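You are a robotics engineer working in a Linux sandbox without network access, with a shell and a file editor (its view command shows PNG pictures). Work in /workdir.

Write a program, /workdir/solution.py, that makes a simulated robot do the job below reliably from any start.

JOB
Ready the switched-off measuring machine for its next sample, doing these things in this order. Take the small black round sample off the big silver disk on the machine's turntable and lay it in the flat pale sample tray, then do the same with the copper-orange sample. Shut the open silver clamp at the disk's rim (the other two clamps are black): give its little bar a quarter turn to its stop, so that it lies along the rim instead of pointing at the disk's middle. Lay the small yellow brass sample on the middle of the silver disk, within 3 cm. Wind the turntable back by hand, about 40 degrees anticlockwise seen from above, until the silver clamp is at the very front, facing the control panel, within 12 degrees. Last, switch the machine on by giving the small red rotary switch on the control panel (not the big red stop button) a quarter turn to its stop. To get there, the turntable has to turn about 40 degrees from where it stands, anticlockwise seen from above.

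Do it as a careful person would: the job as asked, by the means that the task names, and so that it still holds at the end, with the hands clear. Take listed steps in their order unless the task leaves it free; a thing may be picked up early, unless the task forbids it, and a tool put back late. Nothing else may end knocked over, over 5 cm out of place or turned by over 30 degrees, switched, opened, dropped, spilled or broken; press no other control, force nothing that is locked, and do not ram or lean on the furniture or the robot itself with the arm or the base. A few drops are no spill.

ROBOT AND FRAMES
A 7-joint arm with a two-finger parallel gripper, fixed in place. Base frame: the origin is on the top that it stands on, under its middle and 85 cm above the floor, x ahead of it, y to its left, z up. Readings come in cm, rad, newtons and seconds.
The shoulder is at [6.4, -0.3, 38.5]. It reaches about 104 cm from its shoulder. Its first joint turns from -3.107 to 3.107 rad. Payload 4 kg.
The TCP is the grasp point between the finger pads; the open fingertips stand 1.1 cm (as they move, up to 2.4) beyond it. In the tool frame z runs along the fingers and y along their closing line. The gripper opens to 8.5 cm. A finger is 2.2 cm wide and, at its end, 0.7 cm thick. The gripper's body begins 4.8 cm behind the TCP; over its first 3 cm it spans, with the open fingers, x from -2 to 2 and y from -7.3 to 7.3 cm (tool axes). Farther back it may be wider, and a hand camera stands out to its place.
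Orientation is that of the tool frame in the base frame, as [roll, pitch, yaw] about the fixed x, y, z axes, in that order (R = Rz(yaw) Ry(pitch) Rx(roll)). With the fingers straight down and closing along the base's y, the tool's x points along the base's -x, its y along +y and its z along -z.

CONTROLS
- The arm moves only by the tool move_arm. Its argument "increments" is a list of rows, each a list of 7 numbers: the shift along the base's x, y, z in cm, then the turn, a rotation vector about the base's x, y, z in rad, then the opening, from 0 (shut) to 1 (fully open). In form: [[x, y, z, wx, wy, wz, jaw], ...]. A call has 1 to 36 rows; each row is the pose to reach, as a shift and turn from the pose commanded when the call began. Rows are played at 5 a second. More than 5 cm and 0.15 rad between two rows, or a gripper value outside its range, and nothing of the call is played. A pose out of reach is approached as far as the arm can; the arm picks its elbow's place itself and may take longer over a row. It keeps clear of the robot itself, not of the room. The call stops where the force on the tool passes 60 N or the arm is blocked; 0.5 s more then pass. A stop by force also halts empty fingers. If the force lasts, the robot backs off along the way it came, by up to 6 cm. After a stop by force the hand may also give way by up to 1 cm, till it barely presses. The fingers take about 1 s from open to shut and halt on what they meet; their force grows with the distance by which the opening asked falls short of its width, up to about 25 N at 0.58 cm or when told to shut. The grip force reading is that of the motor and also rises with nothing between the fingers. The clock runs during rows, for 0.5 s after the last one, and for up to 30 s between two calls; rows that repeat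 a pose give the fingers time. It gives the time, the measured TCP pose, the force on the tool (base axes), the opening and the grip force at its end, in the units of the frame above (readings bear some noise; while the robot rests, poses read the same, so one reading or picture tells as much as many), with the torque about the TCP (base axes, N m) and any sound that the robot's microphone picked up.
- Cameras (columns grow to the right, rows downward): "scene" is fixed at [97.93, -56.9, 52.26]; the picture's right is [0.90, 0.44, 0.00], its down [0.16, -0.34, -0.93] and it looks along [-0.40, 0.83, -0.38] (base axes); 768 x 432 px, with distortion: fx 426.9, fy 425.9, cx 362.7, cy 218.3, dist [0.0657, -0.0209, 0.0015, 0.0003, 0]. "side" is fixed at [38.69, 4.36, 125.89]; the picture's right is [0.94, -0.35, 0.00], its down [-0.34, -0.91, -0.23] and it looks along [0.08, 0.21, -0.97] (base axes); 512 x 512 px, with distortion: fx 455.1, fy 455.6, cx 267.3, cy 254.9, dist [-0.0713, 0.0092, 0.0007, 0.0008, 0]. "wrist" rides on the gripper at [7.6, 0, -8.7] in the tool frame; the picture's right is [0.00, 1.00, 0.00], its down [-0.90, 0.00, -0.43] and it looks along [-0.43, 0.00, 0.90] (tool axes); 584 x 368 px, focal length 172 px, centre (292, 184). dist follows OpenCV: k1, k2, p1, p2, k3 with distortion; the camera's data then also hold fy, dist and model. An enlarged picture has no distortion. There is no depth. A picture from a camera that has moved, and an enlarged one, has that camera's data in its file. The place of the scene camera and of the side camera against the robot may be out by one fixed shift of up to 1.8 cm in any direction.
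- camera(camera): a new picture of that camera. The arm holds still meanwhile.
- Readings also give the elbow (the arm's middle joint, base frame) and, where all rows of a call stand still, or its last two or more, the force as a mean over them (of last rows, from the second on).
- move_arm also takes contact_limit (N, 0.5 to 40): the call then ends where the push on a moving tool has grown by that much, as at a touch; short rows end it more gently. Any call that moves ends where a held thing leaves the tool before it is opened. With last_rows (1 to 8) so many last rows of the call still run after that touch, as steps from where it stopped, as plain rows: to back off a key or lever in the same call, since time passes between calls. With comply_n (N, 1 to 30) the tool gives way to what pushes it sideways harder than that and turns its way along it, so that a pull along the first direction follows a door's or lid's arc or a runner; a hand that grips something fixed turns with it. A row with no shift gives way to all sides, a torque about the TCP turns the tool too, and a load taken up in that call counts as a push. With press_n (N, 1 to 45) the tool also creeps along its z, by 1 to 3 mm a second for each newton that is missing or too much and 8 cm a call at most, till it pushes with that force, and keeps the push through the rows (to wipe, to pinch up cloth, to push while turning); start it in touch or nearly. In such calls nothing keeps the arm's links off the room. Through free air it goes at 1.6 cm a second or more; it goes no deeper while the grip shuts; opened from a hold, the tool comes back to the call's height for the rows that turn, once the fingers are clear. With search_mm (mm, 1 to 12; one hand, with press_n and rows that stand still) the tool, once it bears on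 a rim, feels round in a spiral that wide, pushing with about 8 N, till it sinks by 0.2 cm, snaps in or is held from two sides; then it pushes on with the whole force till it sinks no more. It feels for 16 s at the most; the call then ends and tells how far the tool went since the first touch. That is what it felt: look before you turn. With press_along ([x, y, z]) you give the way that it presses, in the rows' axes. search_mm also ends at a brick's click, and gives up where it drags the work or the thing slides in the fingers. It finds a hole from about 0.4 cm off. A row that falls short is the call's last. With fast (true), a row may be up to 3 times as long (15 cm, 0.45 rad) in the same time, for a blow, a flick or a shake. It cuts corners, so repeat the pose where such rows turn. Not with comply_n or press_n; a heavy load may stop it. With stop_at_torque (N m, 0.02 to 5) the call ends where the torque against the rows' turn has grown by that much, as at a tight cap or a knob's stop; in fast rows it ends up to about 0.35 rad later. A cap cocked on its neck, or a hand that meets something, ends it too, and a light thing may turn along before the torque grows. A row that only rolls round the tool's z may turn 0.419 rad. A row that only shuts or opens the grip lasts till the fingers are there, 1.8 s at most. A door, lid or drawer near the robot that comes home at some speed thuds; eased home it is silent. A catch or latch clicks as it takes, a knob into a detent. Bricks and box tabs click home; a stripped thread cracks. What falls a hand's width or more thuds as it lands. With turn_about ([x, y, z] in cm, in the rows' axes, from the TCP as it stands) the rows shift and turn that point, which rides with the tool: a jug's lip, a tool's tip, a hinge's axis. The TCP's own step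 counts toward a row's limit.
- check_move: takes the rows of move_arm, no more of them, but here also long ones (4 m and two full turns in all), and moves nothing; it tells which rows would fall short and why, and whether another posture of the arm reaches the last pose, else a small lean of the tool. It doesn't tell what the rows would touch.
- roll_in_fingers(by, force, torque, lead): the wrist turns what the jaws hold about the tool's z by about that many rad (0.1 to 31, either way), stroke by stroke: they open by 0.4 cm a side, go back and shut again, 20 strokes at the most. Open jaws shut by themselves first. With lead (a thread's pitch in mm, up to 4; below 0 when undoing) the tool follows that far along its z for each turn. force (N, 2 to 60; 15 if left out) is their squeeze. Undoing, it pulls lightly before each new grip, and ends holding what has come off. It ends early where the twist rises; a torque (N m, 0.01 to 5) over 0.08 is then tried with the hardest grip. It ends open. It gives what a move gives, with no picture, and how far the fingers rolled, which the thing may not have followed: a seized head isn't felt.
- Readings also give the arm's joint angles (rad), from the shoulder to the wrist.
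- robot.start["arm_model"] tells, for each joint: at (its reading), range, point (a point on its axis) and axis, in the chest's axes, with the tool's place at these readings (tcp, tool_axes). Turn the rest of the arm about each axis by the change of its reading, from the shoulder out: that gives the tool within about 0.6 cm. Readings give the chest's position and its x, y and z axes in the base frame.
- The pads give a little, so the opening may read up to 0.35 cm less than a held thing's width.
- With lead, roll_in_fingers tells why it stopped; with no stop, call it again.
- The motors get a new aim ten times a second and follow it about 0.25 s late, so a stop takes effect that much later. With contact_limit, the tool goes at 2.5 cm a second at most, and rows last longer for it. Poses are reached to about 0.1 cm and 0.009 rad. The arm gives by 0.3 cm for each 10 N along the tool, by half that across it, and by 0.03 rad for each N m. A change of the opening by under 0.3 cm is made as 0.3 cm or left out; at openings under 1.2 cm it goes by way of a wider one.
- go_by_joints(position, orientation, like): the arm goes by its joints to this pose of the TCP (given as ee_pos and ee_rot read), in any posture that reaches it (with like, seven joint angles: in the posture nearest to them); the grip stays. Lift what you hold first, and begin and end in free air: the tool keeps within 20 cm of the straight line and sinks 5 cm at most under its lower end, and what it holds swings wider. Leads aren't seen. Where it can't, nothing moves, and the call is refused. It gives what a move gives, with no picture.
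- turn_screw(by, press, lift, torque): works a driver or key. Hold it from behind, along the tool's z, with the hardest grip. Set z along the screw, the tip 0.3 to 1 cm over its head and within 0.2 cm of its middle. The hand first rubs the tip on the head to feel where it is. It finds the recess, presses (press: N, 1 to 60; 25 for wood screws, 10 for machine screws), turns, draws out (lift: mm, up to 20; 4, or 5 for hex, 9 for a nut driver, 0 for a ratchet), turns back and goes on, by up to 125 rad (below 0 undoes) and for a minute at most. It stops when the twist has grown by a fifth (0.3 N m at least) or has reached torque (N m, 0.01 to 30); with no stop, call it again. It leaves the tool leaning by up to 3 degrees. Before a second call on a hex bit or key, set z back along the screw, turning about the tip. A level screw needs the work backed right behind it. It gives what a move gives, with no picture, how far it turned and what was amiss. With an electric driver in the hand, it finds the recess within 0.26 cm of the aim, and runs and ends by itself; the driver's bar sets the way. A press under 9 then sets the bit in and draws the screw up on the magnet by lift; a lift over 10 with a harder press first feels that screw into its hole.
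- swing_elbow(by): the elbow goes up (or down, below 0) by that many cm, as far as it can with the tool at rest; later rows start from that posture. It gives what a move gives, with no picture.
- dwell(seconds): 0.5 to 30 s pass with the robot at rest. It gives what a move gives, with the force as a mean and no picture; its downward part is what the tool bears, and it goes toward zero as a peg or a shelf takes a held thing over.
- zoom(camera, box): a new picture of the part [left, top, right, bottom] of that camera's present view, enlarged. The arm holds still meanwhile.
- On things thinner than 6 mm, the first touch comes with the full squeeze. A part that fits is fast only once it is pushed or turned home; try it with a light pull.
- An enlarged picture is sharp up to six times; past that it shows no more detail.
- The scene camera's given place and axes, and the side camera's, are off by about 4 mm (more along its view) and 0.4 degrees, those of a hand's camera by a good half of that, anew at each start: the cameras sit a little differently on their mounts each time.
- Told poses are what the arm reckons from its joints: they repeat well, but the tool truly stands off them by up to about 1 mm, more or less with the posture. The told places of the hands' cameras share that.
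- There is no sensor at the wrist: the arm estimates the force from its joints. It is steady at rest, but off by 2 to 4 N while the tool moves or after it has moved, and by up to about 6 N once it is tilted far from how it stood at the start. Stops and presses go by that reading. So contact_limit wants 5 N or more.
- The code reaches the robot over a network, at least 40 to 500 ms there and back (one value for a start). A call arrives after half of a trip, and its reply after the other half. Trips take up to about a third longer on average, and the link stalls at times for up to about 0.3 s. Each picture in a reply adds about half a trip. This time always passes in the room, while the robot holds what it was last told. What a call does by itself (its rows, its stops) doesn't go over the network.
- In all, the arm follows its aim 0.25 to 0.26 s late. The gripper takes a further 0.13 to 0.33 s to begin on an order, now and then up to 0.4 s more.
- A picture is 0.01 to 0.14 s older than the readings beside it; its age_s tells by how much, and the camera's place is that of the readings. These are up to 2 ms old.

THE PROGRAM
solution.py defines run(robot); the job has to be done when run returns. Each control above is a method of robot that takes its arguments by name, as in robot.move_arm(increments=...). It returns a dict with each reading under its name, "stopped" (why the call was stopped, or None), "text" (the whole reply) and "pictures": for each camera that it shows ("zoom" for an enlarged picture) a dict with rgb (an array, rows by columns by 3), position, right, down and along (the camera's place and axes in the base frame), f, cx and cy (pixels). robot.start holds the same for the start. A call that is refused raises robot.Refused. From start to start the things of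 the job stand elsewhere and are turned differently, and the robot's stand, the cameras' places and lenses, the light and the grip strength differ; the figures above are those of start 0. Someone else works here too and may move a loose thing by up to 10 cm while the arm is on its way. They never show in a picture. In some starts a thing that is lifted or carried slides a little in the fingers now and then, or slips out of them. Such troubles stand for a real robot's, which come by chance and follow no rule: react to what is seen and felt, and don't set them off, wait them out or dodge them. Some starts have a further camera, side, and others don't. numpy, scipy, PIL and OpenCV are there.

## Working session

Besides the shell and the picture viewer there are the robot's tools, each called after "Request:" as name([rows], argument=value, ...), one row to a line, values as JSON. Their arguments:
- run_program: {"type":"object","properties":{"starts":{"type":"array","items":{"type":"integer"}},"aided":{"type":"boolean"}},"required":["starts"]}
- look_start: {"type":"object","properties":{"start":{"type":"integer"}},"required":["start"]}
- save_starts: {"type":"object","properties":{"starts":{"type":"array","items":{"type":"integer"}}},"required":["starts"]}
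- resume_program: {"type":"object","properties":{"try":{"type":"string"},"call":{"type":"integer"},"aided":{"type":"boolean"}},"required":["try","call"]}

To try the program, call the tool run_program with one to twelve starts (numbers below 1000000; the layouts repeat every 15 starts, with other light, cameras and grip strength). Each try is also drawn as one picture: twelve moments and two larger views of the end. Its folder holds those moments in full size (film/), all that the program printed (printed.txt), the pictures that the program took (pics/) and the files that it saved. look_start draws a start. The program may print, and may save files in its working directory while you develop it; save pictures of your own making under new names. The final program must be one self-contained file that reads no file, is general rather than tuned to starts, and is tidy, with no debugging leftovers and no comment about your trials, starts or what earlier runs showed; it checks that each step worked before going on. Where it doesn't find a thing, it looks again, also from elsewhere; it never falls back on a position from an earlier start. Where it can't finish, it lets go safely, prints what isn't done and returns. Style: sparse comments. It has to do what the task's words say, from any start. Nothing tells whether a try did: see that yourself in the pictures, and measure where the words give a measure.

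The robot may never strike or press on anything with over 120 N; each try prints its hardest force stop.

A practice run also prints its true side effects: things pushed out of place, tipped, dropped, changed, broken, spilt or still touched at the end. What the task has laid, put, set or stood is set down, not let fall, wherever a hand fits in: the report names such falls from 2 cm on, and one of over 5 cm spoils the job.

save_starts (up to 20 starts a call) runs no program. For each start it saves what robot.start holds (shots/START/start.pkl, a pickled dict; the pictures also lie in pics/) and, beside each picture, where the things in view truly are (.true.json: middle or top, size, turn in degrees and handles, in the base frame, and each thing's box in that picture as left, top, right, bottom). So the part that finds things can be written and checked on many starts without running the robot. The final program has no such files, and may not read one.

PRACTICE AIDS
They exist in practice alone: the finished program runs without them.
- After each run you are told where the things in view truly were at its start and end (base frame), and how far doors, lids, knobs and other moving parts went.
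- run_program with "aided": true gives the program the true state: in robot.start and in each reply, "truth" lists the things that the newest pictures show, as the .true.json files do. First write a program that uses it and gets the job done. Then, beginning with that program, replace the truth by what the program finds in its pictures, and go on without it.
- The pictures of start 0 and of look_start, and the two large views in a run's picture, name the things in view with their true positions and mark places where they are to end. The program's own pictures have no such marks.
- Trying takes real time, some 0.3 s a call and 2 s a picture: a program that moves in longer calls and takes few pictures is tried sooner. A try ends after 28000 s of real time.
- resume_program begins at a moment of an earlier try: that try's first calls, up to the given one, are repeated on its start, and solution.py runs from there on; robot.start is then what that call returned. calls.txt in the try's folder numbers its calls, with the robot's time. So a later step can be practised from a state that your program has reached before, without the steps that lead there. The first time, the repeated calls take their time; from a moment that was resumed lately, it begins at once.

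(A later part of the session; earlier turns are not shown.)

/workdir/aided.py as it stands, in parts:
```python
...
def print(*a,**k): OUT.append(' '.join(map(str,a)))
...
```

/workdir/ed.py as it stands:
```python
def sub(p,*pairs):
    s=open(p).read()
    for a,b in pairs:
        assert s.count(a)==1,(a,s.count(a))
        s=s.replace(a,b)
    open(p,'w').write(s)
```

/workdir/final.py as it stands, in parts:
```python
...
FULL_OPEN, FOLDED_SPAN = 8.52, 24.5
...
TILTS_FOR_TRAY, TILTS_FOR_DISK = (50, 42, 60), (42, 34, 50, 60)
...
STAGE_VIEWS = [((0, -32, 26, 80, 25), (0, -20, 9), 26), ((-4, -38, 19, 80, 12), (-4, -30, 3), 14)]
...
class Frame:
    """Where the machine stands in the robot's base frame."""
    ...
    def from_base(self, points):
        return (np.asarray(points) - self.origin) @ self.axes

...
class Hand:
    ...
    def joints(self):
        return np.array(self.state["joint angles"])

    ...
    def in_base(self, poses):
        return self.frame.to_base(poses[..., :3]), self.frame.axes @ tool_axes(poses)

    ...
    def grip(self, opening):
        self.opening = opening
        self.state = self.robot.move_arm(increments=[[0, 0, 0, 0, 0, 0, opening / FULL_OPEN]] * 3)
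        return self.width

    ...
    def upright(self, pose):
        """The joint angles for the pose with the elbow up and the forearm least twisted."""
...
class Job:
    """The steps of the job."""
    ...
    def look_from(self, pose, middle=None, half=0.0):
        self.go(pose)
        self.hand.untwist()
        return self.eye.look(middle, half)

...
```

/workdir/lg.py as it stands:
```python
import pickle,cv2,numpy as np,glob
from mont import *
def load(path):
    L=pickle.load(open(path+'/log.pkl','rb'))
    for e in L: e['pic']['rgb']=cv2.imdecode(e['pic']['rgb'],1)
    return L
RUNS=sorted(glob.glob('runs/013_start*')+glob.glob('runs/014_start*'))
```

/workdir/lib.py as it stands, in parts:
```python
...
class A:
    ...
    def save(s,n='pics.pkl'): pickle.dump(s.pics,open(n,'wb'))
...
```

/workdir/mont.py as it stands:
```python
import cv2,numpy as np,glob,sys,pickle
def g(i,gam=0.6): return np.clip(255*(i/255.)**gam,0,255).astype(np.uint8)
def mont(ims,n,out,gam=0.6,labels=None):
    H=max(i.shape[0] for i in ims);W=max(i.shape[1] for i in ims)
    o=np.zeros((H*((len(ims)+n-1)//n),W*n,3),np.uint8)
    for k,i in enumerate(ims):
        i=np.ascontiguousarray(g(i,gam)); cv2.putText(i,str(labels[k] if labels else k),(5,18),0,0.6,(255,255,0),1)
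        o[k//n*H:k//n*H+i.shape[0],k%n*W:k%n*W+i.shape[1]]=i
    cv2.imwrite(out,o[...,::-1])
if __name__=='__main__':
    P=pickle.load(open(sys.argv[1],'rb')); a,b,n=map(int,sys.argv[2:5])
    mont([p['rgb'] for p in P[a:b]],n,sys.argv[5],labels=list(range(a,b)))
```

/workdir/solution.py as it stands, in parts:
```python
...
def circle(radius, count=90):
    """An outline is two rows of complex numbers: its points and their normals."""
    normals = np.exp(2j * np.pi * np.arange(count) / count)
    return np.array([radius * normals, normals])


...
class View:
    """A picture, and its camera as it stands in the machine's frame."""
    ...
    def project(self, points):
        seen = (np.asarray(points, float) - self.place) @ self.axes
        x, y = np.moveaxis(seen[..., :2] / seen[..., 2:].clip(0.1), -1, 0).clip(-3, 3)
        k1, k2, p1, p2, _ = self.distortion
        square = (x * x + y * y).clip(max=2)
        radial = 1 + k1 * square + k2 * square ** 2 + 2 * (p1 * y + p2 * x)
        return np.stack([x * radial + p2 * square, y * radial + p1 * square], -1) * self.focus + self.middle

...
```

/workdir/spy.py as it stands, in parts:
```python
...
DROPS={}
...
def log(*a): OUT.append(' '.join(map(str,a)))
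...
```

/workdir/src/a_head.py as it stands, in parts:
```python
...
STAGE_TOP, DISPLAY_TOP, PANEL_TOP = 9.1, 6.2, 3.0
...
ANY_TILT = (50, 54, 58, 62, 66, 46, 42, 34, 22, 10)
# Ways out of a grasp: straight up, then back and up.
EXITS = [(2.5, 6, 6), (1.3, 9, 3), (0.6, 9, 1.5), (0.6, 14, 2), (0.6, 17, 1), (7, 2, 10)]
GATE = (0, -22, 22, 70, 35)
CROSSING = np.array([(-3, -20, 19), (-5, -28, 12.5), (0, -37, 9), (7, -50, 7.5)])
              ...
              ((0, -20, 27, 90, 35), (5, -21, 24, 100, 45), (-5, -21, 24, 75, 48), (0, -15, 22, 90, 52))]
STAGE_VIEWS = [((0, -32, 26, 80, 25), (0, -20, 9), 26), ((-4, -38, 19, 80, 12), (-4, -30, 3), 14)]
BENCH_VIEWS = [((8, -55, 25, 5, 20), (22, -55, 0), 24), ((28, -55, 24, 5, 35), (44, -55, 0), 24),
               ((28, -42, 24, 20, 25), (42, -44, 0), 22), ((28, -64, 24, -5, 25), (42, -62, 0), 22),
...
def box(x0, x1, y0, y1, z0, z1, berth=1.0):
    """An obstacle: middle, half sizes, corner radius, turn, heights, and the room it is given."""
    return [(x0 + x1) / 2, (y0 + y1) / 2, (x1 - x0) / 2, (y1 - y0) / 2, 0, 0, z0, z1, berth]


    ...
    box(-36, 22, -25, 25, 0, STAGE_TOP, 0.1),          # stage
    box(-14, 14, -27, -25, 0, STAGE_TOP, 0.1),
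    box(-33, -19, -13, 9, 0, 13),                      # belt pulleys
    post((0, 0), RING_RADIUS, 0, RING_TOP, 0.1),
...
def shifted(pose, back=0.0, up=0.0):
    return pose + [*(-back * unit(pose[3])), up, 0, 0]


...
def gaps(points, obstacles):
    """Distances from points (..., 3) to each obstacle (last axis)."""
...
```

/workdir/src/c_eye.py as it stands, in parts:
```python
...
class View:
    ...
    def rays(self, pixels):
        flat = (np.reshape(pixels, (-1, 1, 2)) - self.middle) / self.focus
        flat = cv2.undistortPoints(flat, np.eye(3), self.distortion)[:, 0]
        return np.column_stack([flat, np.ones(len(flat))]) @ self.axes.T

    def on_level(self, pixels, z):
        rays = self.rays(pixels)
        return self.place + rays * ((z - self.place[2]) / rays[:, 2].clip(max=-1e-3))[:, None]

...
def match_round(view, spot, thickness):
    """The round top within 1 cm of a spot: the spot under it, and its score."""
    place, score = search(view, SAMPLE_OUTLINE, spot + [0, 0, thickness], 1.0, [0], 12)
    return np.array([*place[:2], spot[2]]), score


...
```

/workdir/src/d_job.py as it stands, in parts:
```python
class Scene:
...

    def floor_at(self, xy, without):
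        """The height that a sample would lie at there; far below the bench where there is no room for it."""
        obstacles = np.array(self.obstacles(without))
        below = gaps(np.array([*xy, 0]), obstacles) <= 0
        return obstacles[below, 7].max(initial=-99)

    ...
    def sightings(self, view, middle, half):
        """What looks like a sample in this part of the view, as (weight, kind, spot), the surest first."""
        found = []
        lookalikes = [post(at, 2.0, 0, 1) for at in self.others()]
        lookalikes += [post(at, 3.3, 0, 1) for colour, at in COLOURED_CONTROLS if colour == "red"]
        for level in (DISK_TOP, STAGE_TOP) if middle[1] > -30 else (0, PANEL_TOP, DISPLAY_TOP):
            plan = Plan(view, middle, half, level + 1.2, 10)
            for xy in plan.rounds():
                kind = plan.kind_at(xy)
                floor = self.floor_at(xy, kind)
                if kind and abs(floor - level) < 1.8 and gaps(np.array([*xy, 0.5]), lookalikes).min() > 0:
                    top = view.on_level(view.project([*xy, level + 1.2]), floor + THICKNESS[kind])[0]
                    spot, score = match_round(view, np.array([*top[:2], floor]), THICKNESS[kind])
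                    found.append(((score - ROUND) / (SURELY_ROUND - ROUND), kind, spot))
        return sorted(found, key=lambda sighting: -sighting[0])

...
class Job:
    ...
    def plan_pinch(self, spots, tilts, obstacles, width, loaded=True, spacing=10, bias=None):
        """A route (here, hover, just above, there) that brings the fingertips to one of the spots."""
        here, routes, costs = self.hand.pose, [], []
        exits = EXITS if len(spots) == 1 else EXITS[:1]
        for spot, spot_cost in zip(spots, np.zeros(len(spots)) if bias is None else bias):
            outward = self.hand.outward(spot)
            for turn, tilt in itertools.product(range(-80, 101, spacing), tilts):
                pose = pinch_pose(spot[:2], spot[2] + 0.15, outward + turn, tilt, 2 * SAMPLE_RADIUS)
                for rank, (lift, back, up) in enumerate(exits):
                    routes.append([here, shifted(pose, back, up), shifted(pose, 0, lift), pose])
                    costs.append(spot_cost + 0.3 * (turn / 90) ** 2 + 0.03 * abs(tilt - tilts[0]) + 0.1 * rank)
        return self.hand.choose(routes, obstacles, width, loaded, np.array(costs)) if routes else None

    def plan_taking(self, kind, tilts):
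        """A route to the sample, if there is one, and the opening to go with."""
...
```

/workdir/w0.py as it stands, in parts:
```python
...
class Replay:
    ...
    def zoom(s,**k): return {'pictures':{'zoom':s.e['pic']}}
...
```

```bash
cd /workdir && sed -n 28,110p runs/028_start306/calls.txt | tr '\n' ';' ; python - <<'EOF'
import sys,glob,os
from PIL import Image, ImageDraw
d='028_start306'
fs=sorted(glob.glob(f'runs/{d}/pics/*zoom.png'))[9:27]
W,H=330,230
cols=5; rows=-(-len(fs)//cols)
S=Image.new('RGB',(W*cols,H*rows))
for i,f in enumerate(fs):
    im=Image.open(f).convert('RGB'); im.thumbnail((W-2,H-2))
    S.paste(im,(i%cols*W,i//cols*H))
    ImageDraw.Draw(S).text((i%cols*W+3,i//cols*H+3),os.path.basename(f)[:3],fill=(255,255,0))
S.save(f'/tmp/sheet_{d}.png')
EOF
cat build.sh; cat drops2.py; cat spy.py | head -60
```

```text
28 52.2 s move_arm;29 52.3 s zoom;30 55.1 s move_arm;31 56.9 s move_arm;32 59.3 s move_arm;33 61.1 s move_arm;34 62.3 s move_arm;35 64.5 s move_arm;36 67.1 s move_arm;37 67.2 s zoom;38 69.6 s move_arm;39 69.6 s zoom;40 72.3 s move_arm;41 72.3 s zoom;42 74.2 s move_arm;43 74.3 s zoom;44 77.4 s move_arm;45 87.4 s go_by_joints;46 87.5 s zoom;47 89.4 s move_arm;48 89.5 s zoom;49 94.2 s move_arm;50 102.3 s go_by_joints;51 102.4 s zoom;52 105.8 s move_arm;53 105.8 s zoom;54 108.6 s move_arm;55 108.7 s zoom;56 111.6 s move_arm;57 111.7 s zoom;58 115.4 s move_arm;59 119.2 s go_by_joints;60 119.3 s zoom;61 124.9 s move_arm;62 127.3 s move_arm;63 127.4 s zoom;64 129.7 s move_arm;65 129.8 s zoom;66 132.4 s move_arm;67 132.5 s zoom;68 134.4 s move_arm;69 136.8 s go_by_joints;70 136.9 s zoom;71 140.1 s move_arm;72 149.8 s go_by_joints;73 149.8 s zoom;74 151.7 s move_arm;75 151.8 s zoom;76 156.6 s move_arm;77 164.5 s go_by_joints;78 164.5 s zoom;79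 167.9 s move_arm;80 168.0 s zoom;81 170.7 s move_arm;82 170.8 s zoom;83 173.9 s move_arm;84 174.0 s zoom;85 177.7 s move_arm;86 181.5 s go_by_joints;87 181.6 s zoom;88 186.8 s move_arm;89 189.2 s move_arm;90 189.3 s zoom;91 191.6 s move_arm;92 191.7 s zoom;93 194.4 s move_arm;94 194.4 s zoom;95 196.2 s move_arm;96 198.6 s go_by_joints;97 198.7 s zoom;98 201.8 s move_arm;99 212.2 s go_by_joints;100 212.3 s zoom;101 214.2 s move_arm;102 214.3 s zoom;103 219.1 s move_arm;104 227.2 s go_by_joints;105 227.3 s zoom;106 230.5 s move_arm;107 230.6 s zoom;108 233.1 s move_arm;109 233.2 s zoom;110 236.2 s move_arm;#!/bin/sh
cd /workdir; cat src/a_head.py src/b_hand.py src/c_eye.py src/d_job.py > final.py
if [ "$1" = final ]; then cp final.py solution.py; else cat final.py spy.py > solution.py; [ -n "$1" ] && cat "$1" >> solution.py; fi
python3 -m py_compile solution.py
def Y(a,b,c): return [('black',lambda p:p[1]<a),('copper',lambda p:p[1]<b),('brass',lambda p:-55<p[1] and p[1]>c and p[0]<12)]
DROPS.update({68:Y(-26,-34,-32),69:Y(-29,-39,-41),70:Y(-36,-24,-36),71:Y(-42,-28,-29),72:Y(-32,-45,-44),73:Y(-22,-37,-38),74:Y(-37,-31,-34)})
NAMES={'black':'graphite sample','copper':'copper sample','brass':'brass sample'}
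_tr=Job.transfer
def _t(s,kind,*a):
    try: _tr(s,kind,*a); print(kind,'ok')
    except Failure as f:
        t=SPY[0].T[NAMES[kind]]; print(kind,'LOST',f,s.hand.frame.from_base(t['centre']).round(1),t['tilt'])
Job.transfer=_t
_fs=Job.find_sample
def _f(s,kind,near):
    r=_fs(s,kind,near); t=SPY[0].T[NAMES[kind]]
    if -47<r[1]<-17 and r[0]<27: print('  found',kind,r.round(1),'true',s.hand.frame.from_base(t['centre']).round(1),t['tilt'])
    return r
Job.find_sample=_f
Job.shut_clamp=Job.wind_turntable=Job.switch_on=lambda s:None


import pickle, time, traceback, builtins, os
KIND=[None]
DROPS={}
#DROPS
np.set_printoptions(precision=2,suppress=True,linewidth=200)
OUT=[]; PICS=[]
def log(*a): OUT.append(' '.join(map(str,a)))
class Spy:
    def __init__(s,robot): s.r=robot; s.start=robot.start; s.Refused=robot.Refused; s.job=None; s.T={t['name']:t for t in robot.start.get('truth',[])}; s.n=0; s.drops=list(DROPS.get(int(os.getcwd().split('start')[-1].split('_')[0]),[]))
    def dropping(s,k):
        h=s.job.hand; rows=np.array(k['increments']); kind,test=s.drops[0]
        if KIND[0]!=kind: return None
        P=h.frame.from_base(np.array(h.state['ee_pos'])+rows[:,:3])
        hit=[i for i,p in enumerate(P) if test(p)]
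        if not hit: return None
        s.drops.pop(0); i=hit[0]
        rows[max(i-1,0):,6]=0.6; s.r.move_arm(increments=rows[:i+2].tolist()); s.r.move_arm(increments=[[0]*6+[0.6]]*2)
        o=s.r.move_arm(increments=[[0]*7]*3); o['stopped']='TEST DROP'; return o
    def __getattr__(s,name):
        def call(**k):
            h=s.job.hand
            o=s.dropping(k) if name=='move_arm' and h.loaded and s.drops else None
            if o is None: o=getattr(s.r,name)(**k)
            s.n+=1
            s.T.update({t['name']:t for t in o.get('truth',[])})
            if o.get('stopped'): log('   STOP',s.n,name,o['stopped'][:90],h.frame.from_base(o['ee_pos']),o.get('grip_width'),o.get('clock'))
            for l in o['text'].split('\n'):
                if 'sound' in l or 'heard' in l: log('   SOUND',l,o.get('clock'))
            for cam,p in (o.get('pictures') or {}).items():
                q=dict(p); q['rgb']=cv2.imencode('.png',p['rgb'])[1]
                PICS.append(dict(pic=q,n=s.n,tag=STACK[-1] if STACK else '',cam=k.get('camera'),truth=dict(s.T),state={a:b for a,b in h.state.items() if a not in('pictures','truth','text','arm_model')},frame=h.frame.place,opening=h.opening,err=s.job.eye.mount_error))
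            return o
        return call
STACK=[]; SPY=[]
def short(v):
    if isinstance(v,Frame): return 'Frame%s'%np.array(v.place)
    if isinstance(v,(list,tuple)): return '('+','.join(short(a) for a in v[:5])+')'
    if isinstance(v,np.ndarray): return str(v if v.ndim==1 else v[-1])
    if isinstance(v,float): return '%.2f'%v
    return str(v) if isinstance(v,(str,int,bool,np.bool_,type(None))) else '.'
def traced(f,name,nargs):
    def g(*a,**k):
        STACK.append(name); t=time.time()
        if name=='transfer': KIND[0]=a[1]
        try: r=f(*a,**k)
        finally: STACK.pop()
        log(' '*len(STACK)+name,*[short(x) for x in a[1:1+nargs]],'->',short(r),'#%d t=%s (%.1fs)'%(SPY[0].n,SPY[0].job.hand.state['clock'],time.time()-t)); return r
    return g
for _n,_a in dict(spot_machine=0,locate=0,survey=0,find_tray=0,tray_has_moved=0,find_sample=2,plan_pinch=0,pick=1,set_down=1,lies_in_tray=1,lies_on_disk=1,transfer=1,find_clamp=0,find_switch=0,push_turntable=1,twist=0,withdraw=0).items(): setattr(Job,_n,traced(getattr(Job,_n),_n,_a))
Scene.sightings=traced(Scene.sightings,'sightings',0); Eye.calibrate=traced(Eye.calibrate,'calibrate',0)
match_tray=traced(match_tray,'match_tray',0)
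_mr=match_round
def match_round(*a):
    r=_mr(*a)
    if STACK[-1]=='pick': log('    round',r[0],'%.2f'%r[1])
    return r
_init=Job.__init__
def _spied(s,robot): robot.job=s; _init(s,robot)
```

View /tmp/sheet_028_start306.png

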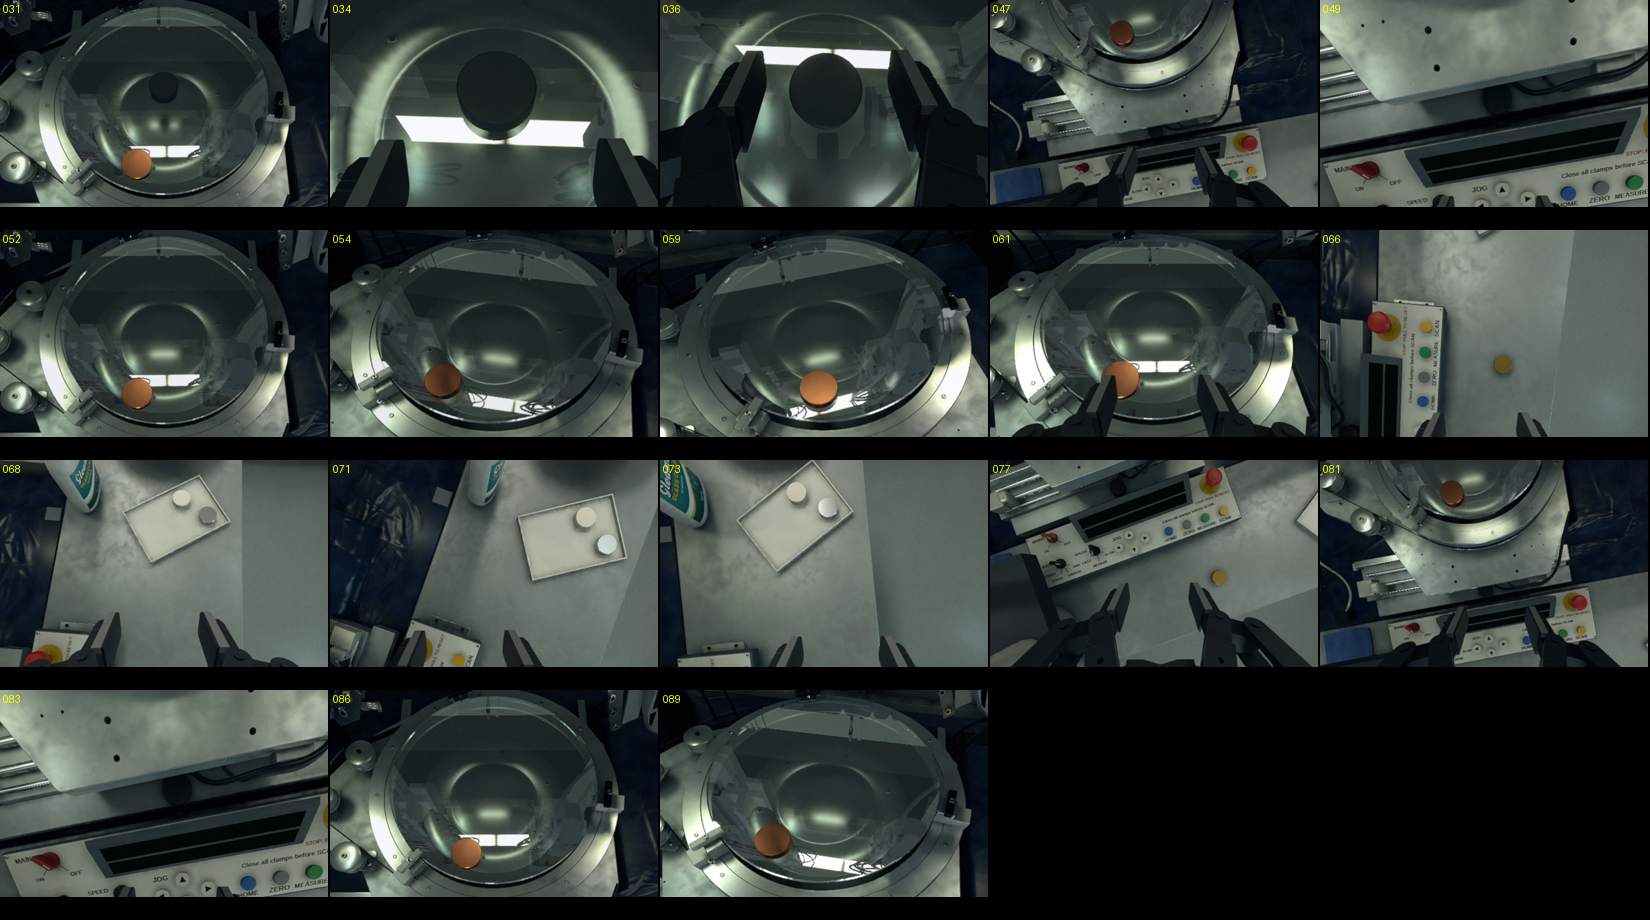

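View /workdir/runs/028_start306/pics/049_zoom.png

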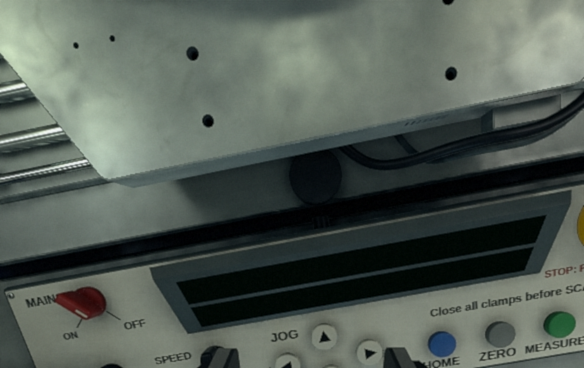

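```bash
cd /workdir && cp -r src src_v27 && cp solution.py solution_v27.py && sed -n 60,120p spy.py; cat w0.py; cat ed.py; ls *.py
```

```text
def _spied(s,robot): robot.job=s; _init(s,robot)
Job.__init__=_spied
_run=run
def run(robot):
    spy=Spy(robot); SPY[:]=[spy]; OUT.clear(); PICS.clear(); STACK.clear()
    try: _run(spy)
    except Exception: log(traceback.format_exc()); print(traceback.format_exc()[-600:])
    j=spy.job; log('frame',np.array(j.hand.frame.place),j.eye.mount_error,'strangers',j.scene.strangers,'samples',j.scene.samples)
    pickle.dump(PICS,open('log.pkl','wb')); open('log.txt','w').write('\n'.join(OUT)+'\n')
import pickle,glob,sys,time,os,collections
exec(''.join(open('src/'+n+'.py').read() for n in ('a_head','b_hand','c_eye','d_job')))
np.set_printoptions(precision=2,suppress=True,linewidth=200)
from lg import load,RUNS
from rc import start
from mont import mont
NAMES={'black':'graphite sample','copper':'copper sample','brass':'brass sample','alumina':'alumina sample','steel':'steel sample'}
class Replay:
    def __init__(s): s.start=start(0)
    def zoom(s,**k): return {'pictures':{'zoom':s.e['pic']}}
R=Replay(); H=Hand(R); EY=Eye(R,H)
def look(e):
    R.e=e; H.state=e['state']; H.opening=e['opening']; return EY.look()
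def setup(L):
    EY.mount_error=np.zeros(6); H.frame=Frame(*L[0]['frame']).then(Frame(2,-2,2))
    H.frame=H.frame.then(match_panel(look(L[0]))); ok=EY.calibrate([look(e) for e in L[:4]]); assert ok
def tpos(e,n): return Frame(*e['frame']).from_base(e['truth'][n]['centre'])
def sub(p,*pairs):
    s=open(p).read()
    for a,b in pairs:
        assert s.count(a)==1,(a,s.count(a))
        s=s.replace(a,b)
    open(p,'w').write(s)
aided.py
body.py
collect.py
dev.py
drops1.py
drops2.py
ed.py
exp_drop.py
fake.py
final.py
kin.py
lg.py
lib.py
mont.py
rc.py
sheet2.py
solution.py
solution_v27.py
spy.py
summ.py
t1.py
t10.py
t11.py
t12.py
t2.py
t3.py
t4.py
t5.py
t6.py
t7.py
t8.py
t9.py
v0.py
v1.py
v2.py
v3.py
v4.py
v5.py
v6.py
v7.py
v8.py
w0.py
w1.py
w10.py
w11.py
w12.py
w13.py
w14.py
w15.py
w16.py
w17.py
w18.py
w19.py
w2.py
w20.py
w21.py
w22.py
w23.py
w24.py
w25.py
w26.py
w27.py
w28.py
w3.py
w4.py
w5.py
w6.py
w7.py
w8.py
w9.py
```

```bash
cd /workdir && cat > explore_ledge.py <<'EOF'

def run(robot):
    import pickle
    s0=pickle.load(open('/workdir/shots/306/start.pkl','rb'))
    now=robot.start
    class R:
        start=s0; Refused=robot.Refused
        def __getattr__(s,n): return getattr(robot,n)
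    job=Job(R()); h=job.hand
    h.state={**s0,**now}; h.frame=Frame(36.85,60.0,0); job.located=True
    h.grip(FULL_OPEN)
    out=[]
    for pose,mid,half in [((-2,-44,9.5,90,45),(-2,-27,4),10),((-2,-52,8,90,58),(-2,-27,4),10),((-10,-48,9,75,50),(-6,-27,4),12),((8,-48,9,100,50),(6,-27,4),12),((-2,-38,12,90,25),(-2,-27,4),10)]:
        try:
            v=job.look_from(pose,mid,half); out.append(v.__dict__); print(h.pose.round(1),v.place.round(1))
        except Failure as f: print(pose,f)
    pickle.dump(out,open('views.pkl','wb'))
EOF
cat final.py explore_ledge.py > solution.py
```

```text
(no output)
```

Request:
save_starts(starts=[306])

```text
shots/306: start.pkl, pics/000_scene.true.json, pics/000_wrist.true.json, pics/000_side.true.json
```

Request:
resume_program(try="028_start306", call=39, aided=true)

```text
start 306: the program ran to its end; ended at 94 s after 16 calls; force stops 0; side effects: sample graphite was dropped, not set down; graphite sample was let fall 13 cm into its place; picture: runs/030_start306/film.png
truly, at the start (base frame, cm): graphite sample middle [36.8, 60.0, 15.5], turned 0.0 degrees; sample tray middle [89.3, 3.2, 0.5], turned 123.0 degrees; copper sample middle [33.3, 48.9, 15.3], turned -25.0 degrees; front disk clamp middle [25.9, 48.1, 15.2], turned to 90.0 degrees (shut 0.0, open 90.0); brass sample middle [52.7, 0.6, 0.6], turned -82.0 degrees; middle of the circular disk top [36.8, 60.0, 14.8], turned -40.0 degrees; turntable middle [36.8, 60.0, 11.2], turned to -40.0 degrees (shut 0.0, open 360.0); mains switch middle [14.5, 25.7, 4.0], turned to 0.0 degrees (shut 0.0, open 90.0); black sensor lead middle [45.0, 58.0, 38.5]; black filter lead middle [45.6, 59.2, 39.1]; sensor drum middle [51.0, 59.7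, 29.1], turned to 0.0 degrees (shut 0.0, open 10.0); sensor head middle [60.6, 63.8, 42.7], slid to 0.0 (shut 0.0, open 5.0); right disk clamp middle [52.8, 57.5, 15.2], turned to -0.0 degrees (shut 0.0, open 90.0); circular disk middle [36.8, 60.0, 14.6], turned -40.0 degrees; emergency stop middle [57.8, 24.7, 5.5], slid to -0.0 (shut 0.0, open 0.6); arm head middle [17.0, 65.3, 44.2], slid to 0.0 (shut 0.0, open 7.2)
truly, at the end (base frame, cm): graphite sample middle [35.1, 32.0, 3.1], turned -57.0 degrees; sample tray middle [89.3, 3.2, 0.5], turned 123.0 degrees; copper sample middle [33.3, 48.9, 15.3], turned -25.0 degrees; front disk clamp middle [25.9, 48.1, 15.2], turned to 90.0 degrees (shut 0.0, open 90.0); brass sample middle [52.7, 0.6, 0.6], turned -82.0 degrees; middle of the circular disk top [36.8, 60.0, 14.8], turned -40.0 degrees; turntable middle [36.8, 60.0, 11.2], turned to -40.0 degrees (shut 0.0, open 360.0); mains switch middle [14.5, 25.7, 4.0], turned to 0.0 degrees (shut 0.0, open 90.0); jog up key middle [33.6, 19.3, 3.5], slid to -0.0 (shut 0.0, open 0.2); jog right key middle [37.2, 17.2, 3.5], slid to -0.0 (shut 0.0, open 0.2); jog down key middle [33.6, 15.4, 3.5], slid to -0.0 (shut 0.0, open 0.2); jog left key middle [30.0, 17.2, 3.5], slid to -0.0 (shut 0.0, open 0.2); home key middle [43.5, 16.8, 3.5], slid to -0.0 (shut 0.0, open 0.2); speed dial middle [23.8, 18.7, 4.0], turned to 60.0 degrees (shut 0.0, open 120.0); zero key middle [48.5, 16.8, 3.5], slid to -0.0 (shut 0.0, open 0.2); measure key middle [53.5, 16.8, 3.5], slid to -0.0 (shut 0.0, open 0.2)
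truly, parts that move: front disk clamp turns from 0 (shut) to 90 (open) degrees: 90 at the start, 90 to 90 on the way, 90 at the end; turntable turns from 0 (shut) to 360 (open) degrees: -40 at the start, -40 to -40 on the way, -40 at the end; mains switch turns from 0 (shut) to 90 (open) degrees: 0 at the start, 0 to 0 on the way, 0 at the end; sensor drum turns from 0 (shut) to 10 (open) degrees: 0 at the start, 0 to 0 on the way, 0 at the end; sensor head slides from 0 (shut) to 50 (open) mm: 0 at the start, 0 to 0 on the way, 0 at the end; right disk clamp turns from 0 (shut) to 90 (open) degrees: -0 at the start, -0 to -0 on the way, 0 at the end; emergency stop slides from 0 (shut) to 6 (open) mm: -0 at the start, -0 to -0 on the way, -0 at the end; arm head slides from 0 (shut) to 72 (open) mm: 0 at the start, 0 to 0 on the way, 0 at the end
[ -2.  -44.    9.5  90.   45.3] [ -1.8 -44.8  21.1]
[ -2.1 -52.    8.   90.   57.8] [ -1.9 -55.4  19.1]
(-10, -48, 9, 75, 50) the way is blocked
[  8.  -48.    8.9 100.3  50.4] [  8.5 -49.8  20.4]
[ -2.  -38.   12.   89.9  24.7] [ -1.8 -34.8  23.2]
```

```bash
cd /workdir && cp solution_v27.py solution.py && cat > x1.py <<'EOF'
exec(''.join(open('src/'+n+'.py').read() for n in ('a_head','b_hand','c_eye','d_job')))
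import pickle
from PIL import Image
V=[]
for d in pickle.load(open('runs/030_start306/views.pkl','rb')):
    v=View.__new__(View); v.__dict__.update(d); V.append(v)
if __name__=='__main__':
    ims=[]
    for v in V:
        im=np.uint8(255*(v.rgb/255).clip(0,1)**0.55); im=cv2.resize(im,None,fx=1.4,fy=1.4)
        for z,c in ((9.1,(255,0,0)),(7.9,(255,255,0))):
            for x in range(-14,15,4):
                p=(v.project([x,-27,z])+.5)*1.4; cv2.circle(im,tuple(map(int,p)),2,c,-1)
        for y in (-31,-29,-27,-25,-23):
            for x in (-10,-6,2,6,10):
                p=(v.project([x,y,2.45])+.5)*1.4; cv2.circle(im,tuple(map(int,p)),1,(0,255,255),-1)
        c=np.zeros((520,820,3),np.uint8); c[:min(520,im.shape[0]),:min(820,im.shape[1])]=im[:520,:820]; ims.append(c)
    Image.fromarray(np.vstack([np.hstack(ims[:2]),np.hstack(ims[2:4])])).save('/tmp/ledge.png')
EOF
python x1.py
```

```text
(no output)
```

View /tmp/ledge.png

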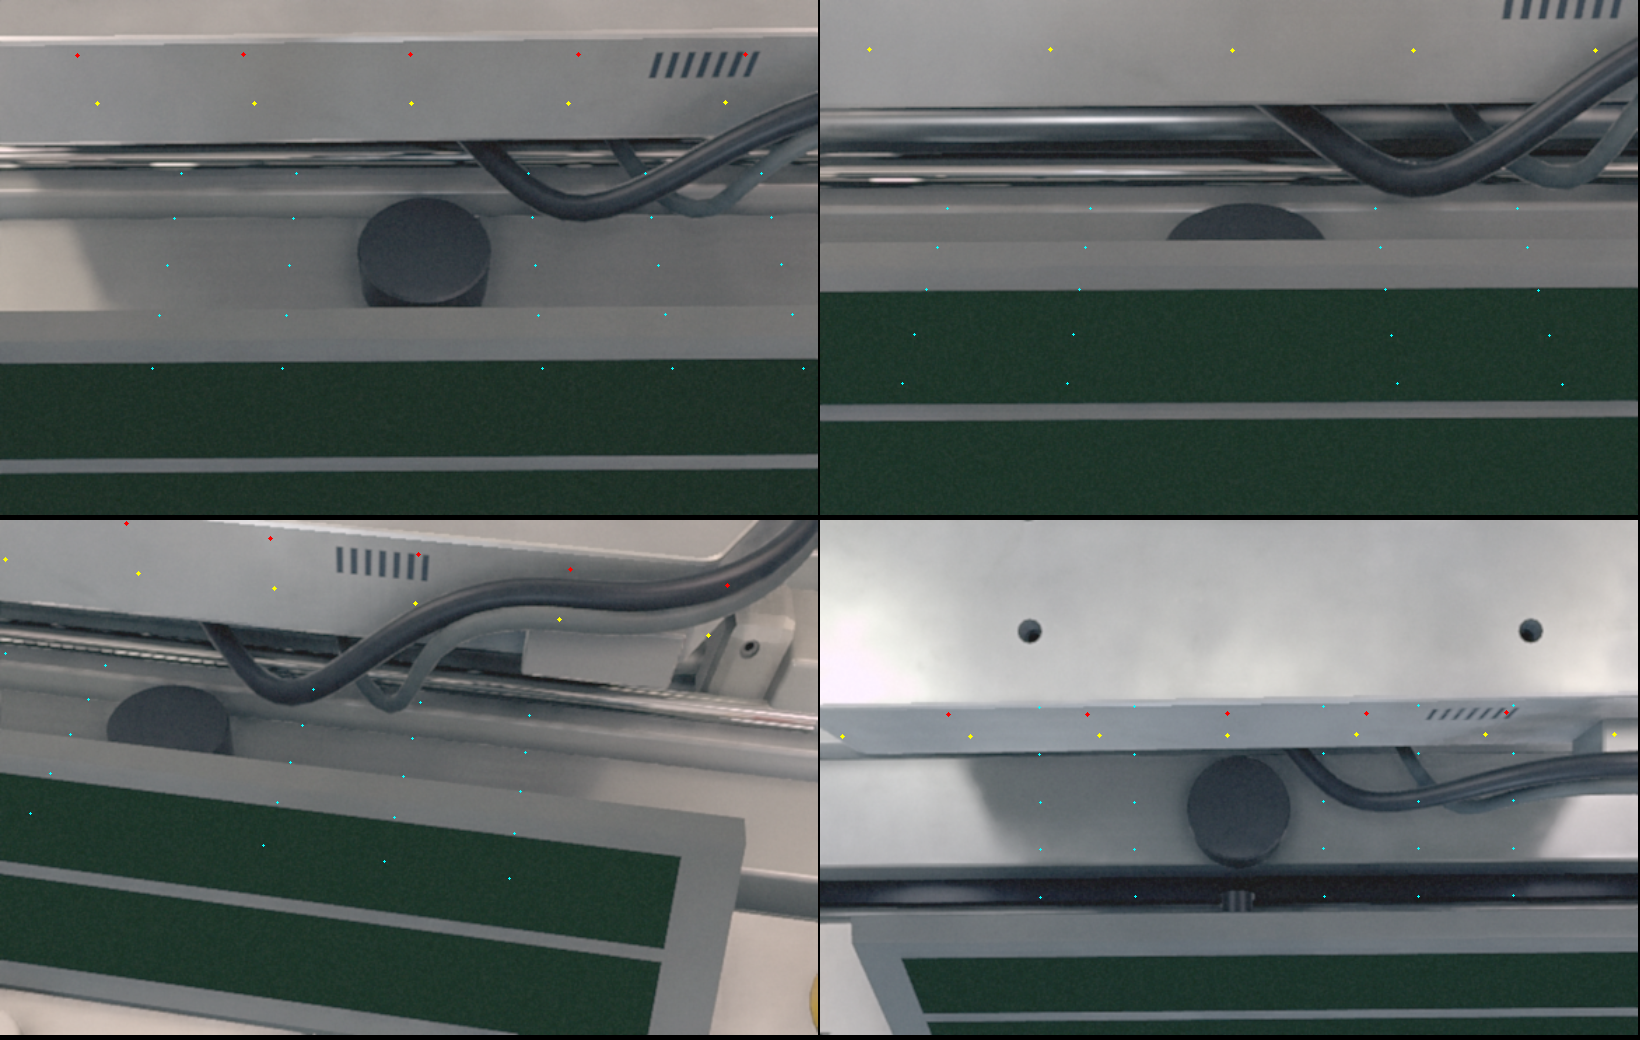

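```bash
cd /workdir && cat > x2.py <<'EOF'
from x1 import *
np.set_printoptions(precision=2,suppress=True)
off={0:(0,0),1:(820,0),2:(0,520),3:(820,520)}
def tri(*obs):
    A=np.zeros((3,3)); b=np.zeros(3)
    for i,x,y in obs:
        p=(np.array([x,y])-off[i])/1.4-.5; r=V[i].rays(p)[0]; r/=np.linalg.norm(r)
        M=np.eye(3)-np.outer(r,r); A+=M; b+=M@V[i].place
    return np.linalg.solve(A,b)
print('top edge',tri((0,410,38),(3,1227,701)))
print('bottom edge',tri((0,410,143),(1,1232,106),(3,1227,750)))
print('display back top',tri((0,410,308),(1,1232,240),(3,1227,912)))
print('cable in',tri((0,480,143),(1,1280,107),(2,212,625),(3,1298,750)))
print('cable low',tri((0,580,208),(1,1415,180),(2,292,693),(3,1385,802)))
print('cable2 low',tri((0,700,208),(1,1565,180),(2,392,705),(3,1468,808)))
print('ledge front',V[3].on_level((np.array([1100,864])-off[3])/1.4-.5,2.45))
print('ledge back',V[0].on_level((np.array([250,217])-off[0])/1.4-.5,2.45))
for v in V: print(match_round(v,np.array([-1.75,-28,2.45]),1.4))
EOF
python x2.py; cat > x3.py <<'EOF'
from w0 import *
import pickle
s0=pickle.load(open('shots/306/start.pkl','rb'))
class RR: start=s0
job=Job(RR()); h=job.hand; h.frame=Frame(36.85,60,0)
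def put(pose):
    pose=np.array(pose,float); j=h.upright(pose); p,t=h.in_base(pose)
    h.state={**s0,'ee_pos':p.tolist(),'ee_rot':Rotation.from_matrix(t).as_euler('xyz').tolist(),'joint angles':j.tolist(),'grip_width':5.8}
if __name__=='__main__':
    put(STAGE_VIEWS[1][0])
    for y in (-26.9,-27.4,-28,-28.6,-29.2,-29.8):
        row=[]
        for x in (-12,-8,-4,-1.7,2,6,10):
            job.scene.samples={'black':np.array([x,y,2.45])}
            r,o=job.plan_taking('black',TILTS_FOR_TRAY)
            row.append('   -   ' if r is None else '%3d/%2d%s'%(r[3][3],r[3][4],'n' if o==5 else ' '))
        print(y,*row)
EOF
python x3.py
```

```text
top edge [ -2.01 -26.77   9.33]
bottom edge [ -2.03 -26.9    6.73]
display back top [ -2.02 -32.29   6.6 ]
cable in [ -0.2  -26.89   6.71]
cable low [  2.71 -28.48   6.05]
cable2 low [  5.79 -28.73   6.2 ]
ledge front [[ -7.48 -29.61   2.45]]
ledge back [[ -7.46 -24.95   2.45]]
(array([ -1.67, -27.63,   2.45]), np.float64(0.5322797520879808))
(array([ -1.66, -27.46,   2.45]), np.float64(0.43697404130836054))
(array([ -1.87, -27.63,   2.45]), np.float64(0.45217375541024196))
(array([ -1.65, -27.73,   2.45]), np.float64(0.5297132692029645))
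-26.9    -       -       -       -       -       -       -   
-27.4    -       -       -       -       -       -       -   
-28  75/10n    -       -       -       -       -       -   
-28.6  84/10n    -       -       -       -       -       -   
-29.2  92/22n  90/22n  88/22n  89/22n  89/22n  88/22n  89/22n
-29.8  98/22n  89/22n  91/22n  89/22n  88/22n  91/22n  88/22n
```

```bash
cd /workdir && python - <<'EOF'
from ed import sub
sub('src/a_head.py',
("""# Ways out of a grasp: straight up, then back and up.
EXITS = [(2.5, 6, 6), (1.3, 9, 3), (0.6, 9, 1.5), (0.6, 14, 2), (0.6, 17, 1), (7, 2, 10)]
""","""# Ways out of a grasp, by two points that each lie so far back and up from it.
EXITS = [((0, 2.5), (6, 6)), ((0, 1.3), (9, 3)), ((0, 0.6), (9, 1.5)), ((0, 0.6), (14, 2)), ((0, 0.6), (17, 1)),
         ((0, 7), (2, 10)), ((0.9, 2), (3, 9)), ((1.7, 2), (3.5, 9)), ((2.6, 2), (4.5, 9))]
"""),
("""STAGE_VIEWS = [((0, -32, 26, 80, 25), (0, -20, 9), 26), ((-4, -38, 19, 80, 12), (-4, -30, 3), 14)]
""","""STAGE_VIEWS = [((0, -32, 26, 80, 25), (0, -20, 9), 26), ((-4, -38, 19, 80, 12), (-4, -30, 3), 14),
               ((-3, -38, 12, 90, 25), (-3, -30, 3), 12)]
"""),
("""    box(-14, 14, -27, -25, 0, STAGE_TOP, 0.1),
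""","""    box(-14, 14, -27.1, -25, 6.4, STAGE_TOP, 0.2),     # its overhang
"""))
sub('src/d_job.py',
("""    def floor_at(self, xy, without):
        \"\"\"The height that a sample would lie at there; far below the bench where there is no room for it.\"\"\"
        obstacles = np.array(self.obstacles(without))
        below = gaps(np.array([*xy, 0]), obstacles) <= 0
""","""    def floor_at(self, xy, without, level=0.0):
        \"\"\"The height that a sample seen at about this level lies at there; far below the bench if there is none.\"\"\"
        obstacles = np.array(self.obstacles(without))
        below = gaps(np.array([[*xy, 0], [*xy, level - 1]]), obstacles).min(0) <= 0
"""),
("floor = self.floor_at(xy, kind)\n","floor = self.floor_at(xy, kind, level)\n"),
("""                for rank, (lift, back, up) in enumerate(exits):
                    routes.append([here, shifted(pose, back, up), shifted(pose, 0, lift), pose])
""","""                for rank, (above, hover) in enumerate(exits):
                    routes.append([here, shifted(pose, *hover), shifted(pose, *above), pose])
"""))
EOF
sed -i "s/'%3d\/%2d%s'%(r\[3\]\[3\],r\[3\]\[4\],'n' if o==5 else ' ')/'%3d\/%2d%s b%.1f'%(r[3][3],r[3][4],'n' if o==5 else ' ',np.linalg.norm(r[2][:2]-r[3][:2]))/" x3.py; time python x3.py
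```

```text
-26.9  97/46n b2.6  92/42n b2.6  90/42n b2.6  91/42n b2.6  91/42n b2.6  90/42n b2.6  91/42n b2.6
-27.4  99/42  b1.7  94/42  b1.7  90/42  b1.7  88/42  b1.7  94/42  b1.7  91/42  b1.7  88/42  b1.7
-28  99/42  b1.7  91/34n b0.9  89/34n b0.9  90/34n b0.9  90/34n b0.9  89/34n b0.9  90/34n b0.9
-28.6  99/42  b0.9  90/22n b0.9  89/22n b0.9  90/22n b0.9  89/22n b0.9  89/22n b0.9  89/22n b0.9
-29.2  92/22n b0.0  90/22n b0.0  88/22n b0.0  89/22n b0.0  89/22n b0.0  88/22n b0.0  89/22n b0.0
-29.8  98/22n b0.0  89/22n b0.0  91/22n b0.0  89/22n b0.0  88/22n b0.0  91/22n b0.0  88/22n b0.0
real	0m26.789s
user	0m22.621s
sys	0m4.345s
```

```bash
cd /workdir && ./build.sh && echo built
```

```text
built
```

Request:
run_program(starts=[306], aided=true)

```text
start 306: the program ran to its end; ended at 336 s after 163 calls; force stops 0; side effects: none; picture: runs/031_start306/film.png
truly, at the start (base frame, cm): graphite sample middle [36.8, 60.0, 15.5], turned 0.0 degrees; sample tray middle [89.3, 3.2, 0.5], turned 123.0 degrees; copper sample middle [33.3, 48.9, 15.3], turned -25.0 degrees; front disk clamp middle [25.9, 48.1, 15.2], turned to 90.0 degrees (shut 0.0, open 90.0); brass sample middle [52.7, 0.6, 0.6], turned -82.0 degrees; middle of the circular disk top [36.8, 60.0, 14.8], turned -40.0 degrees; turntable middle [36.8, 60.0, 11.2], turned to -40.0 degrees (shut 0.0, open 360.0); mains switch middle [14.5, 25.7, 4.0], turned to 0.0 degrees (shut 0.0, open 90.0); black sensor lead middle [45.0, 58.0, 38.5]; black filter lead middle [45.6, 59.2, 39.1]; sensor drum middle [51.0, 59.7, 29.1], turned to 0.0 degrees (shut 0.0, open 10.0); sensor head middle [60.6, 63.8, 42.7], slid to 0.0 (shut 0.0, open 5.0); right disk clamp middle [52.8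, 57.5, 15.2], turned to -0.0 degrees (shut 0.0, open 90.0); circular disk middle [36.8, 60.0, 14.6], turned -40.0 degrees; emergency stop middle [57.8, 24.7, 5.5], slid to -0.0 (shut 0.0, open 0.6); arm head middle [17.0, 65.3, 44.2], slid to 0.0 (shut 0.0, open 7.2)
truly, at the end (base frame, cm): graphite sample middle [88.0, 3.6, 1.0], turned -91.0 degrees; sample tray middle [89.3, 3.2, 0.5], turned 123.0 degrees; copper sample middle [85.5, 7.6, 0.8], turned -160.0 degrees; front disk clamp middle [36.8, 43.8, 15.2], turned to 0.0 degrees (shut 0.0, open 90.0); brass sample middle [37.2, 60.0, 15.4], turned 35.0 degrees; middle of the circular disk top [36.9, 60.0, 14.8], turned 2.0 degrees; turntable middle [36.9, 60.0, 11.2], turned to 2.2 degrees (shut 0.0, open 360.0); mains switch middle [14.5, 25.7, 4.0], turned to 90.0 degrees (shut 0.0, open 90.0); jog right key middle [37.2, 17.2, 3.5], slid to -0.0 (shut 0.0, open 0.2); jog down key middle [33.6, 15.4, 3.5], slid to -0.0 (shut 0.0, open 0.2); jog up key middle [33.6, 19.3, 3.5], slid to -0.0 (shut 0.0, open 0.2); home key middle [43.5, 16.8, 3.5], slid to -0.0 (shut 0.0, open 0.2); jog left key middle [30.0, 17.2, 3.5], slid to -0.0 (shut 0.0, open 0.2); zero key middle [48.5, 16.8, 3.5], slid to -0.0 (shut 0.0, open 0.2); speed dial middle [23.8, 18.7, 4.0], turned to 60.0 degrees (shut 0.0, open 120.0); measure key middle [53.5, 16.8, 3.5], slid to -0.0 (shut 0.0, open 0.2)
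truly, parts that move: front disk clamp turns from 0 (shut) to 90 (open) degrees: 90 at the start, -0 to 90 on the way, 0 at the end; turntable turns from 0 (shut) to 360 (open) degrees: -40 at the start, -40 to 2.2 on the way, 2.2 at the end; mains switch turns from 0 (shut) to 90 (open) degrees: 0 at the start, 0 to 90 on the way, 90 at the end; sensor drum turns from 0 (shut) to 10 (open) degrees: 0 at the start, 0 to 0 on the way, 0 at the end; sensor head slides from 0 (shut) to 50 (open) mm: 0 at the start, 0 to 0 on the way, 0 at the end; right disk clamp turns from 0 (shut) to 90 (open) degrees: -0 at the start, -0 to -0 on the way, 0 at the end; emergency stop slides from 0 (shut) to 6 (open) mm: -0 at the start, -0 to -0 on the way, -0 at the end; arm head slides from 0 (shut) to 72 (open) mm: 0 at the start, 0 to 0 on the way, 0 at the end
```

```bash
cd /workdir && grep -vE 'match_tray' runs/031_start306/log.txt | sed -n 8,42p | cut -c1-170
cat > drops3.py <<'EOF'
def Y(*ys): return [('black',lambda p,y=y:p[1]<y) for y in ys[:1]]+[('copper',lambda p,y=y:p[1]<y) for y in ys[1:2]]+[('brass',lambda p,y=y:-55<p[1] and p[1]>y and p[0]<12) for y in ys[2:]]
DROPS.update({75:Y(-25,-27,-31),76:Y(-26,-28,-29),77:Y(-27,-25,-30),78:Y(-28,-26,-28),79:Y(-30,-29,-32),80:Y(-24,-30,-27)})
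NAMES={'black':'graphite sample','copper':'copper sample','brass':'brass sample'}
_tr=Job.transfer
def _t(s,kind,*a):
    try: _tr(s,kind,*a); log('RESULT',kind,'ok')
    except Failure as f:
        t=SPY[0].T[NAMES[kind]]; log('RESULT',kind,'LOST',f,s.hand.frame.from_base(t['centre']).round(1),t['tilt'])
Job.transfer=_t
_fs=Job.find_sample
def _f(s,kind,near):
    r=_fs(s,kind,near); t=SPY[0].T[NAMES[kind]]
    if -47<r[1]<-17 and r[0]<27: log('RESULT  found',kind,r.round(1),'true',s.hand.frame.from_base(t['centre']).round(1),t['tilt'])
    return r
Job.find_sample=_f
Job.shut_clamp=Job.wind_turntable=Job.switch_on=lambda s:None
EOF
./build.sh drops3.py
```

```text
 find_sample copper [ 0.   0.  14.8] -> [ -3.58 -11.14  14.8 ] #22 t=43.4 (4.7s)
survey -> None #22 t=43.4 (13.7s)
  sightings -> ((1.47,black,[-0.1  -0.04 14.8 ]),(1.34,copper,[ -3.58 -11.16  14.8 ])) #25 t=46.2 (0.3s)
 find_sample black [ 0.   0.  14.8] -> [-0.1  -0.04 14.8 ] #25 t=46.2 (1.6s)
  plan_pinch -> [-0.05 -1.05 17.23 92.74 50.  ] #25 t=46.2 (0.2s)
    round [-0.08  0.01 14.8 ] 0.61
    round [-0.06 -0.04 14.8 ] 0.82
 pick black -> True #32 t=59.5 (6.3s)
 find_tray -> None #36 t=72.8 (1.1s)
 plan_pinch -> [ 50.06 -56.54   2.68   2.49  50.31] #36 t=72.8 (0.4s)
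  tray_has_moved -> False #39 t=79.1 (0.6s)
   STOP 40 move_arm stopped in row 21: the force on the tool changed by as much as was asked; the commanded po [ 50.17 -56.52   2.71] 3.95 84.5
 set_down black -> None #42 t=88.6 (8.5s)
  sightings -> ((1.97,black,[ 51.23 -56.46   0.25])) #45 t=91.8 (0.5s)
 find_sample black [ 51.19 -56.48   0.25] -> [ 51.23 -56.46   0.25] #45 t=91.8 (2.4s)
  find_tray -> None #46 t=91.8 (1.2s)
 lies_in_tray black -> True #46 t=91.8 (1.2s)
transfer black -> None #46 t=91.8 (29.2s)
  sightings -> ((1.42,copper,[ -3.61 -11.16  14.8 ])) #50 t=103.0 (0.3s)
 find_sample copper [ -3.58 -11.16  14.8 ] -> [ -3.61 -11.16  14.8 ] #50 t=103.0 (4.7s)
  plan_pinch -> [ -3.25 -12.1   17.23 110.72  50.  ] #50 t=103.0 (0.2s)
    round [ -3.59 -11.14  14.8 ] 0.72
    round [ -3.54 -11.15  14.8 ] 0.72
 pick copper -> True #57 t=116.0 (6.5s)
 find_tray -> None #61 t=128.8 (1.3s)
 plan_pinch -> [ 47.43 -51.89   2.69 -24.42  49.73] #61 t=128.8 (0.2s)
  tray_has_moved -> False #64 t=135.1 (0.7s)
   STOP 65 move_arm stopped in row 17: the force on the tool changed by as much as was asked; the commanded po [ 47.43 -51.91   3.11] 3.84 139.4
 set_down copper -> None #67 t=143.2 (8.5s)
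  sightings -> ((1.98,copper,[ 48.72 -52.46   0.25]),(1.98,black,[ 51.3  -56.46   0.25])) #70 t=147.1 (0.4s)
 find_sample copper [ 48.34 -52.32   0.25] -> [ 48.72 -52.46   0.25] #70 t=147.1 (2.6s)
  find_tray -> None #71 t=147.1 (1.2s)
 lies_in_tray copper -> True #71 t=147.1 (1.2s)
transfer copper -> None #71 t=147.1 (31.4s)
find_clamp -> ([-11.   -11.96],90.69) #73 t=152.8 (2.5s)
```

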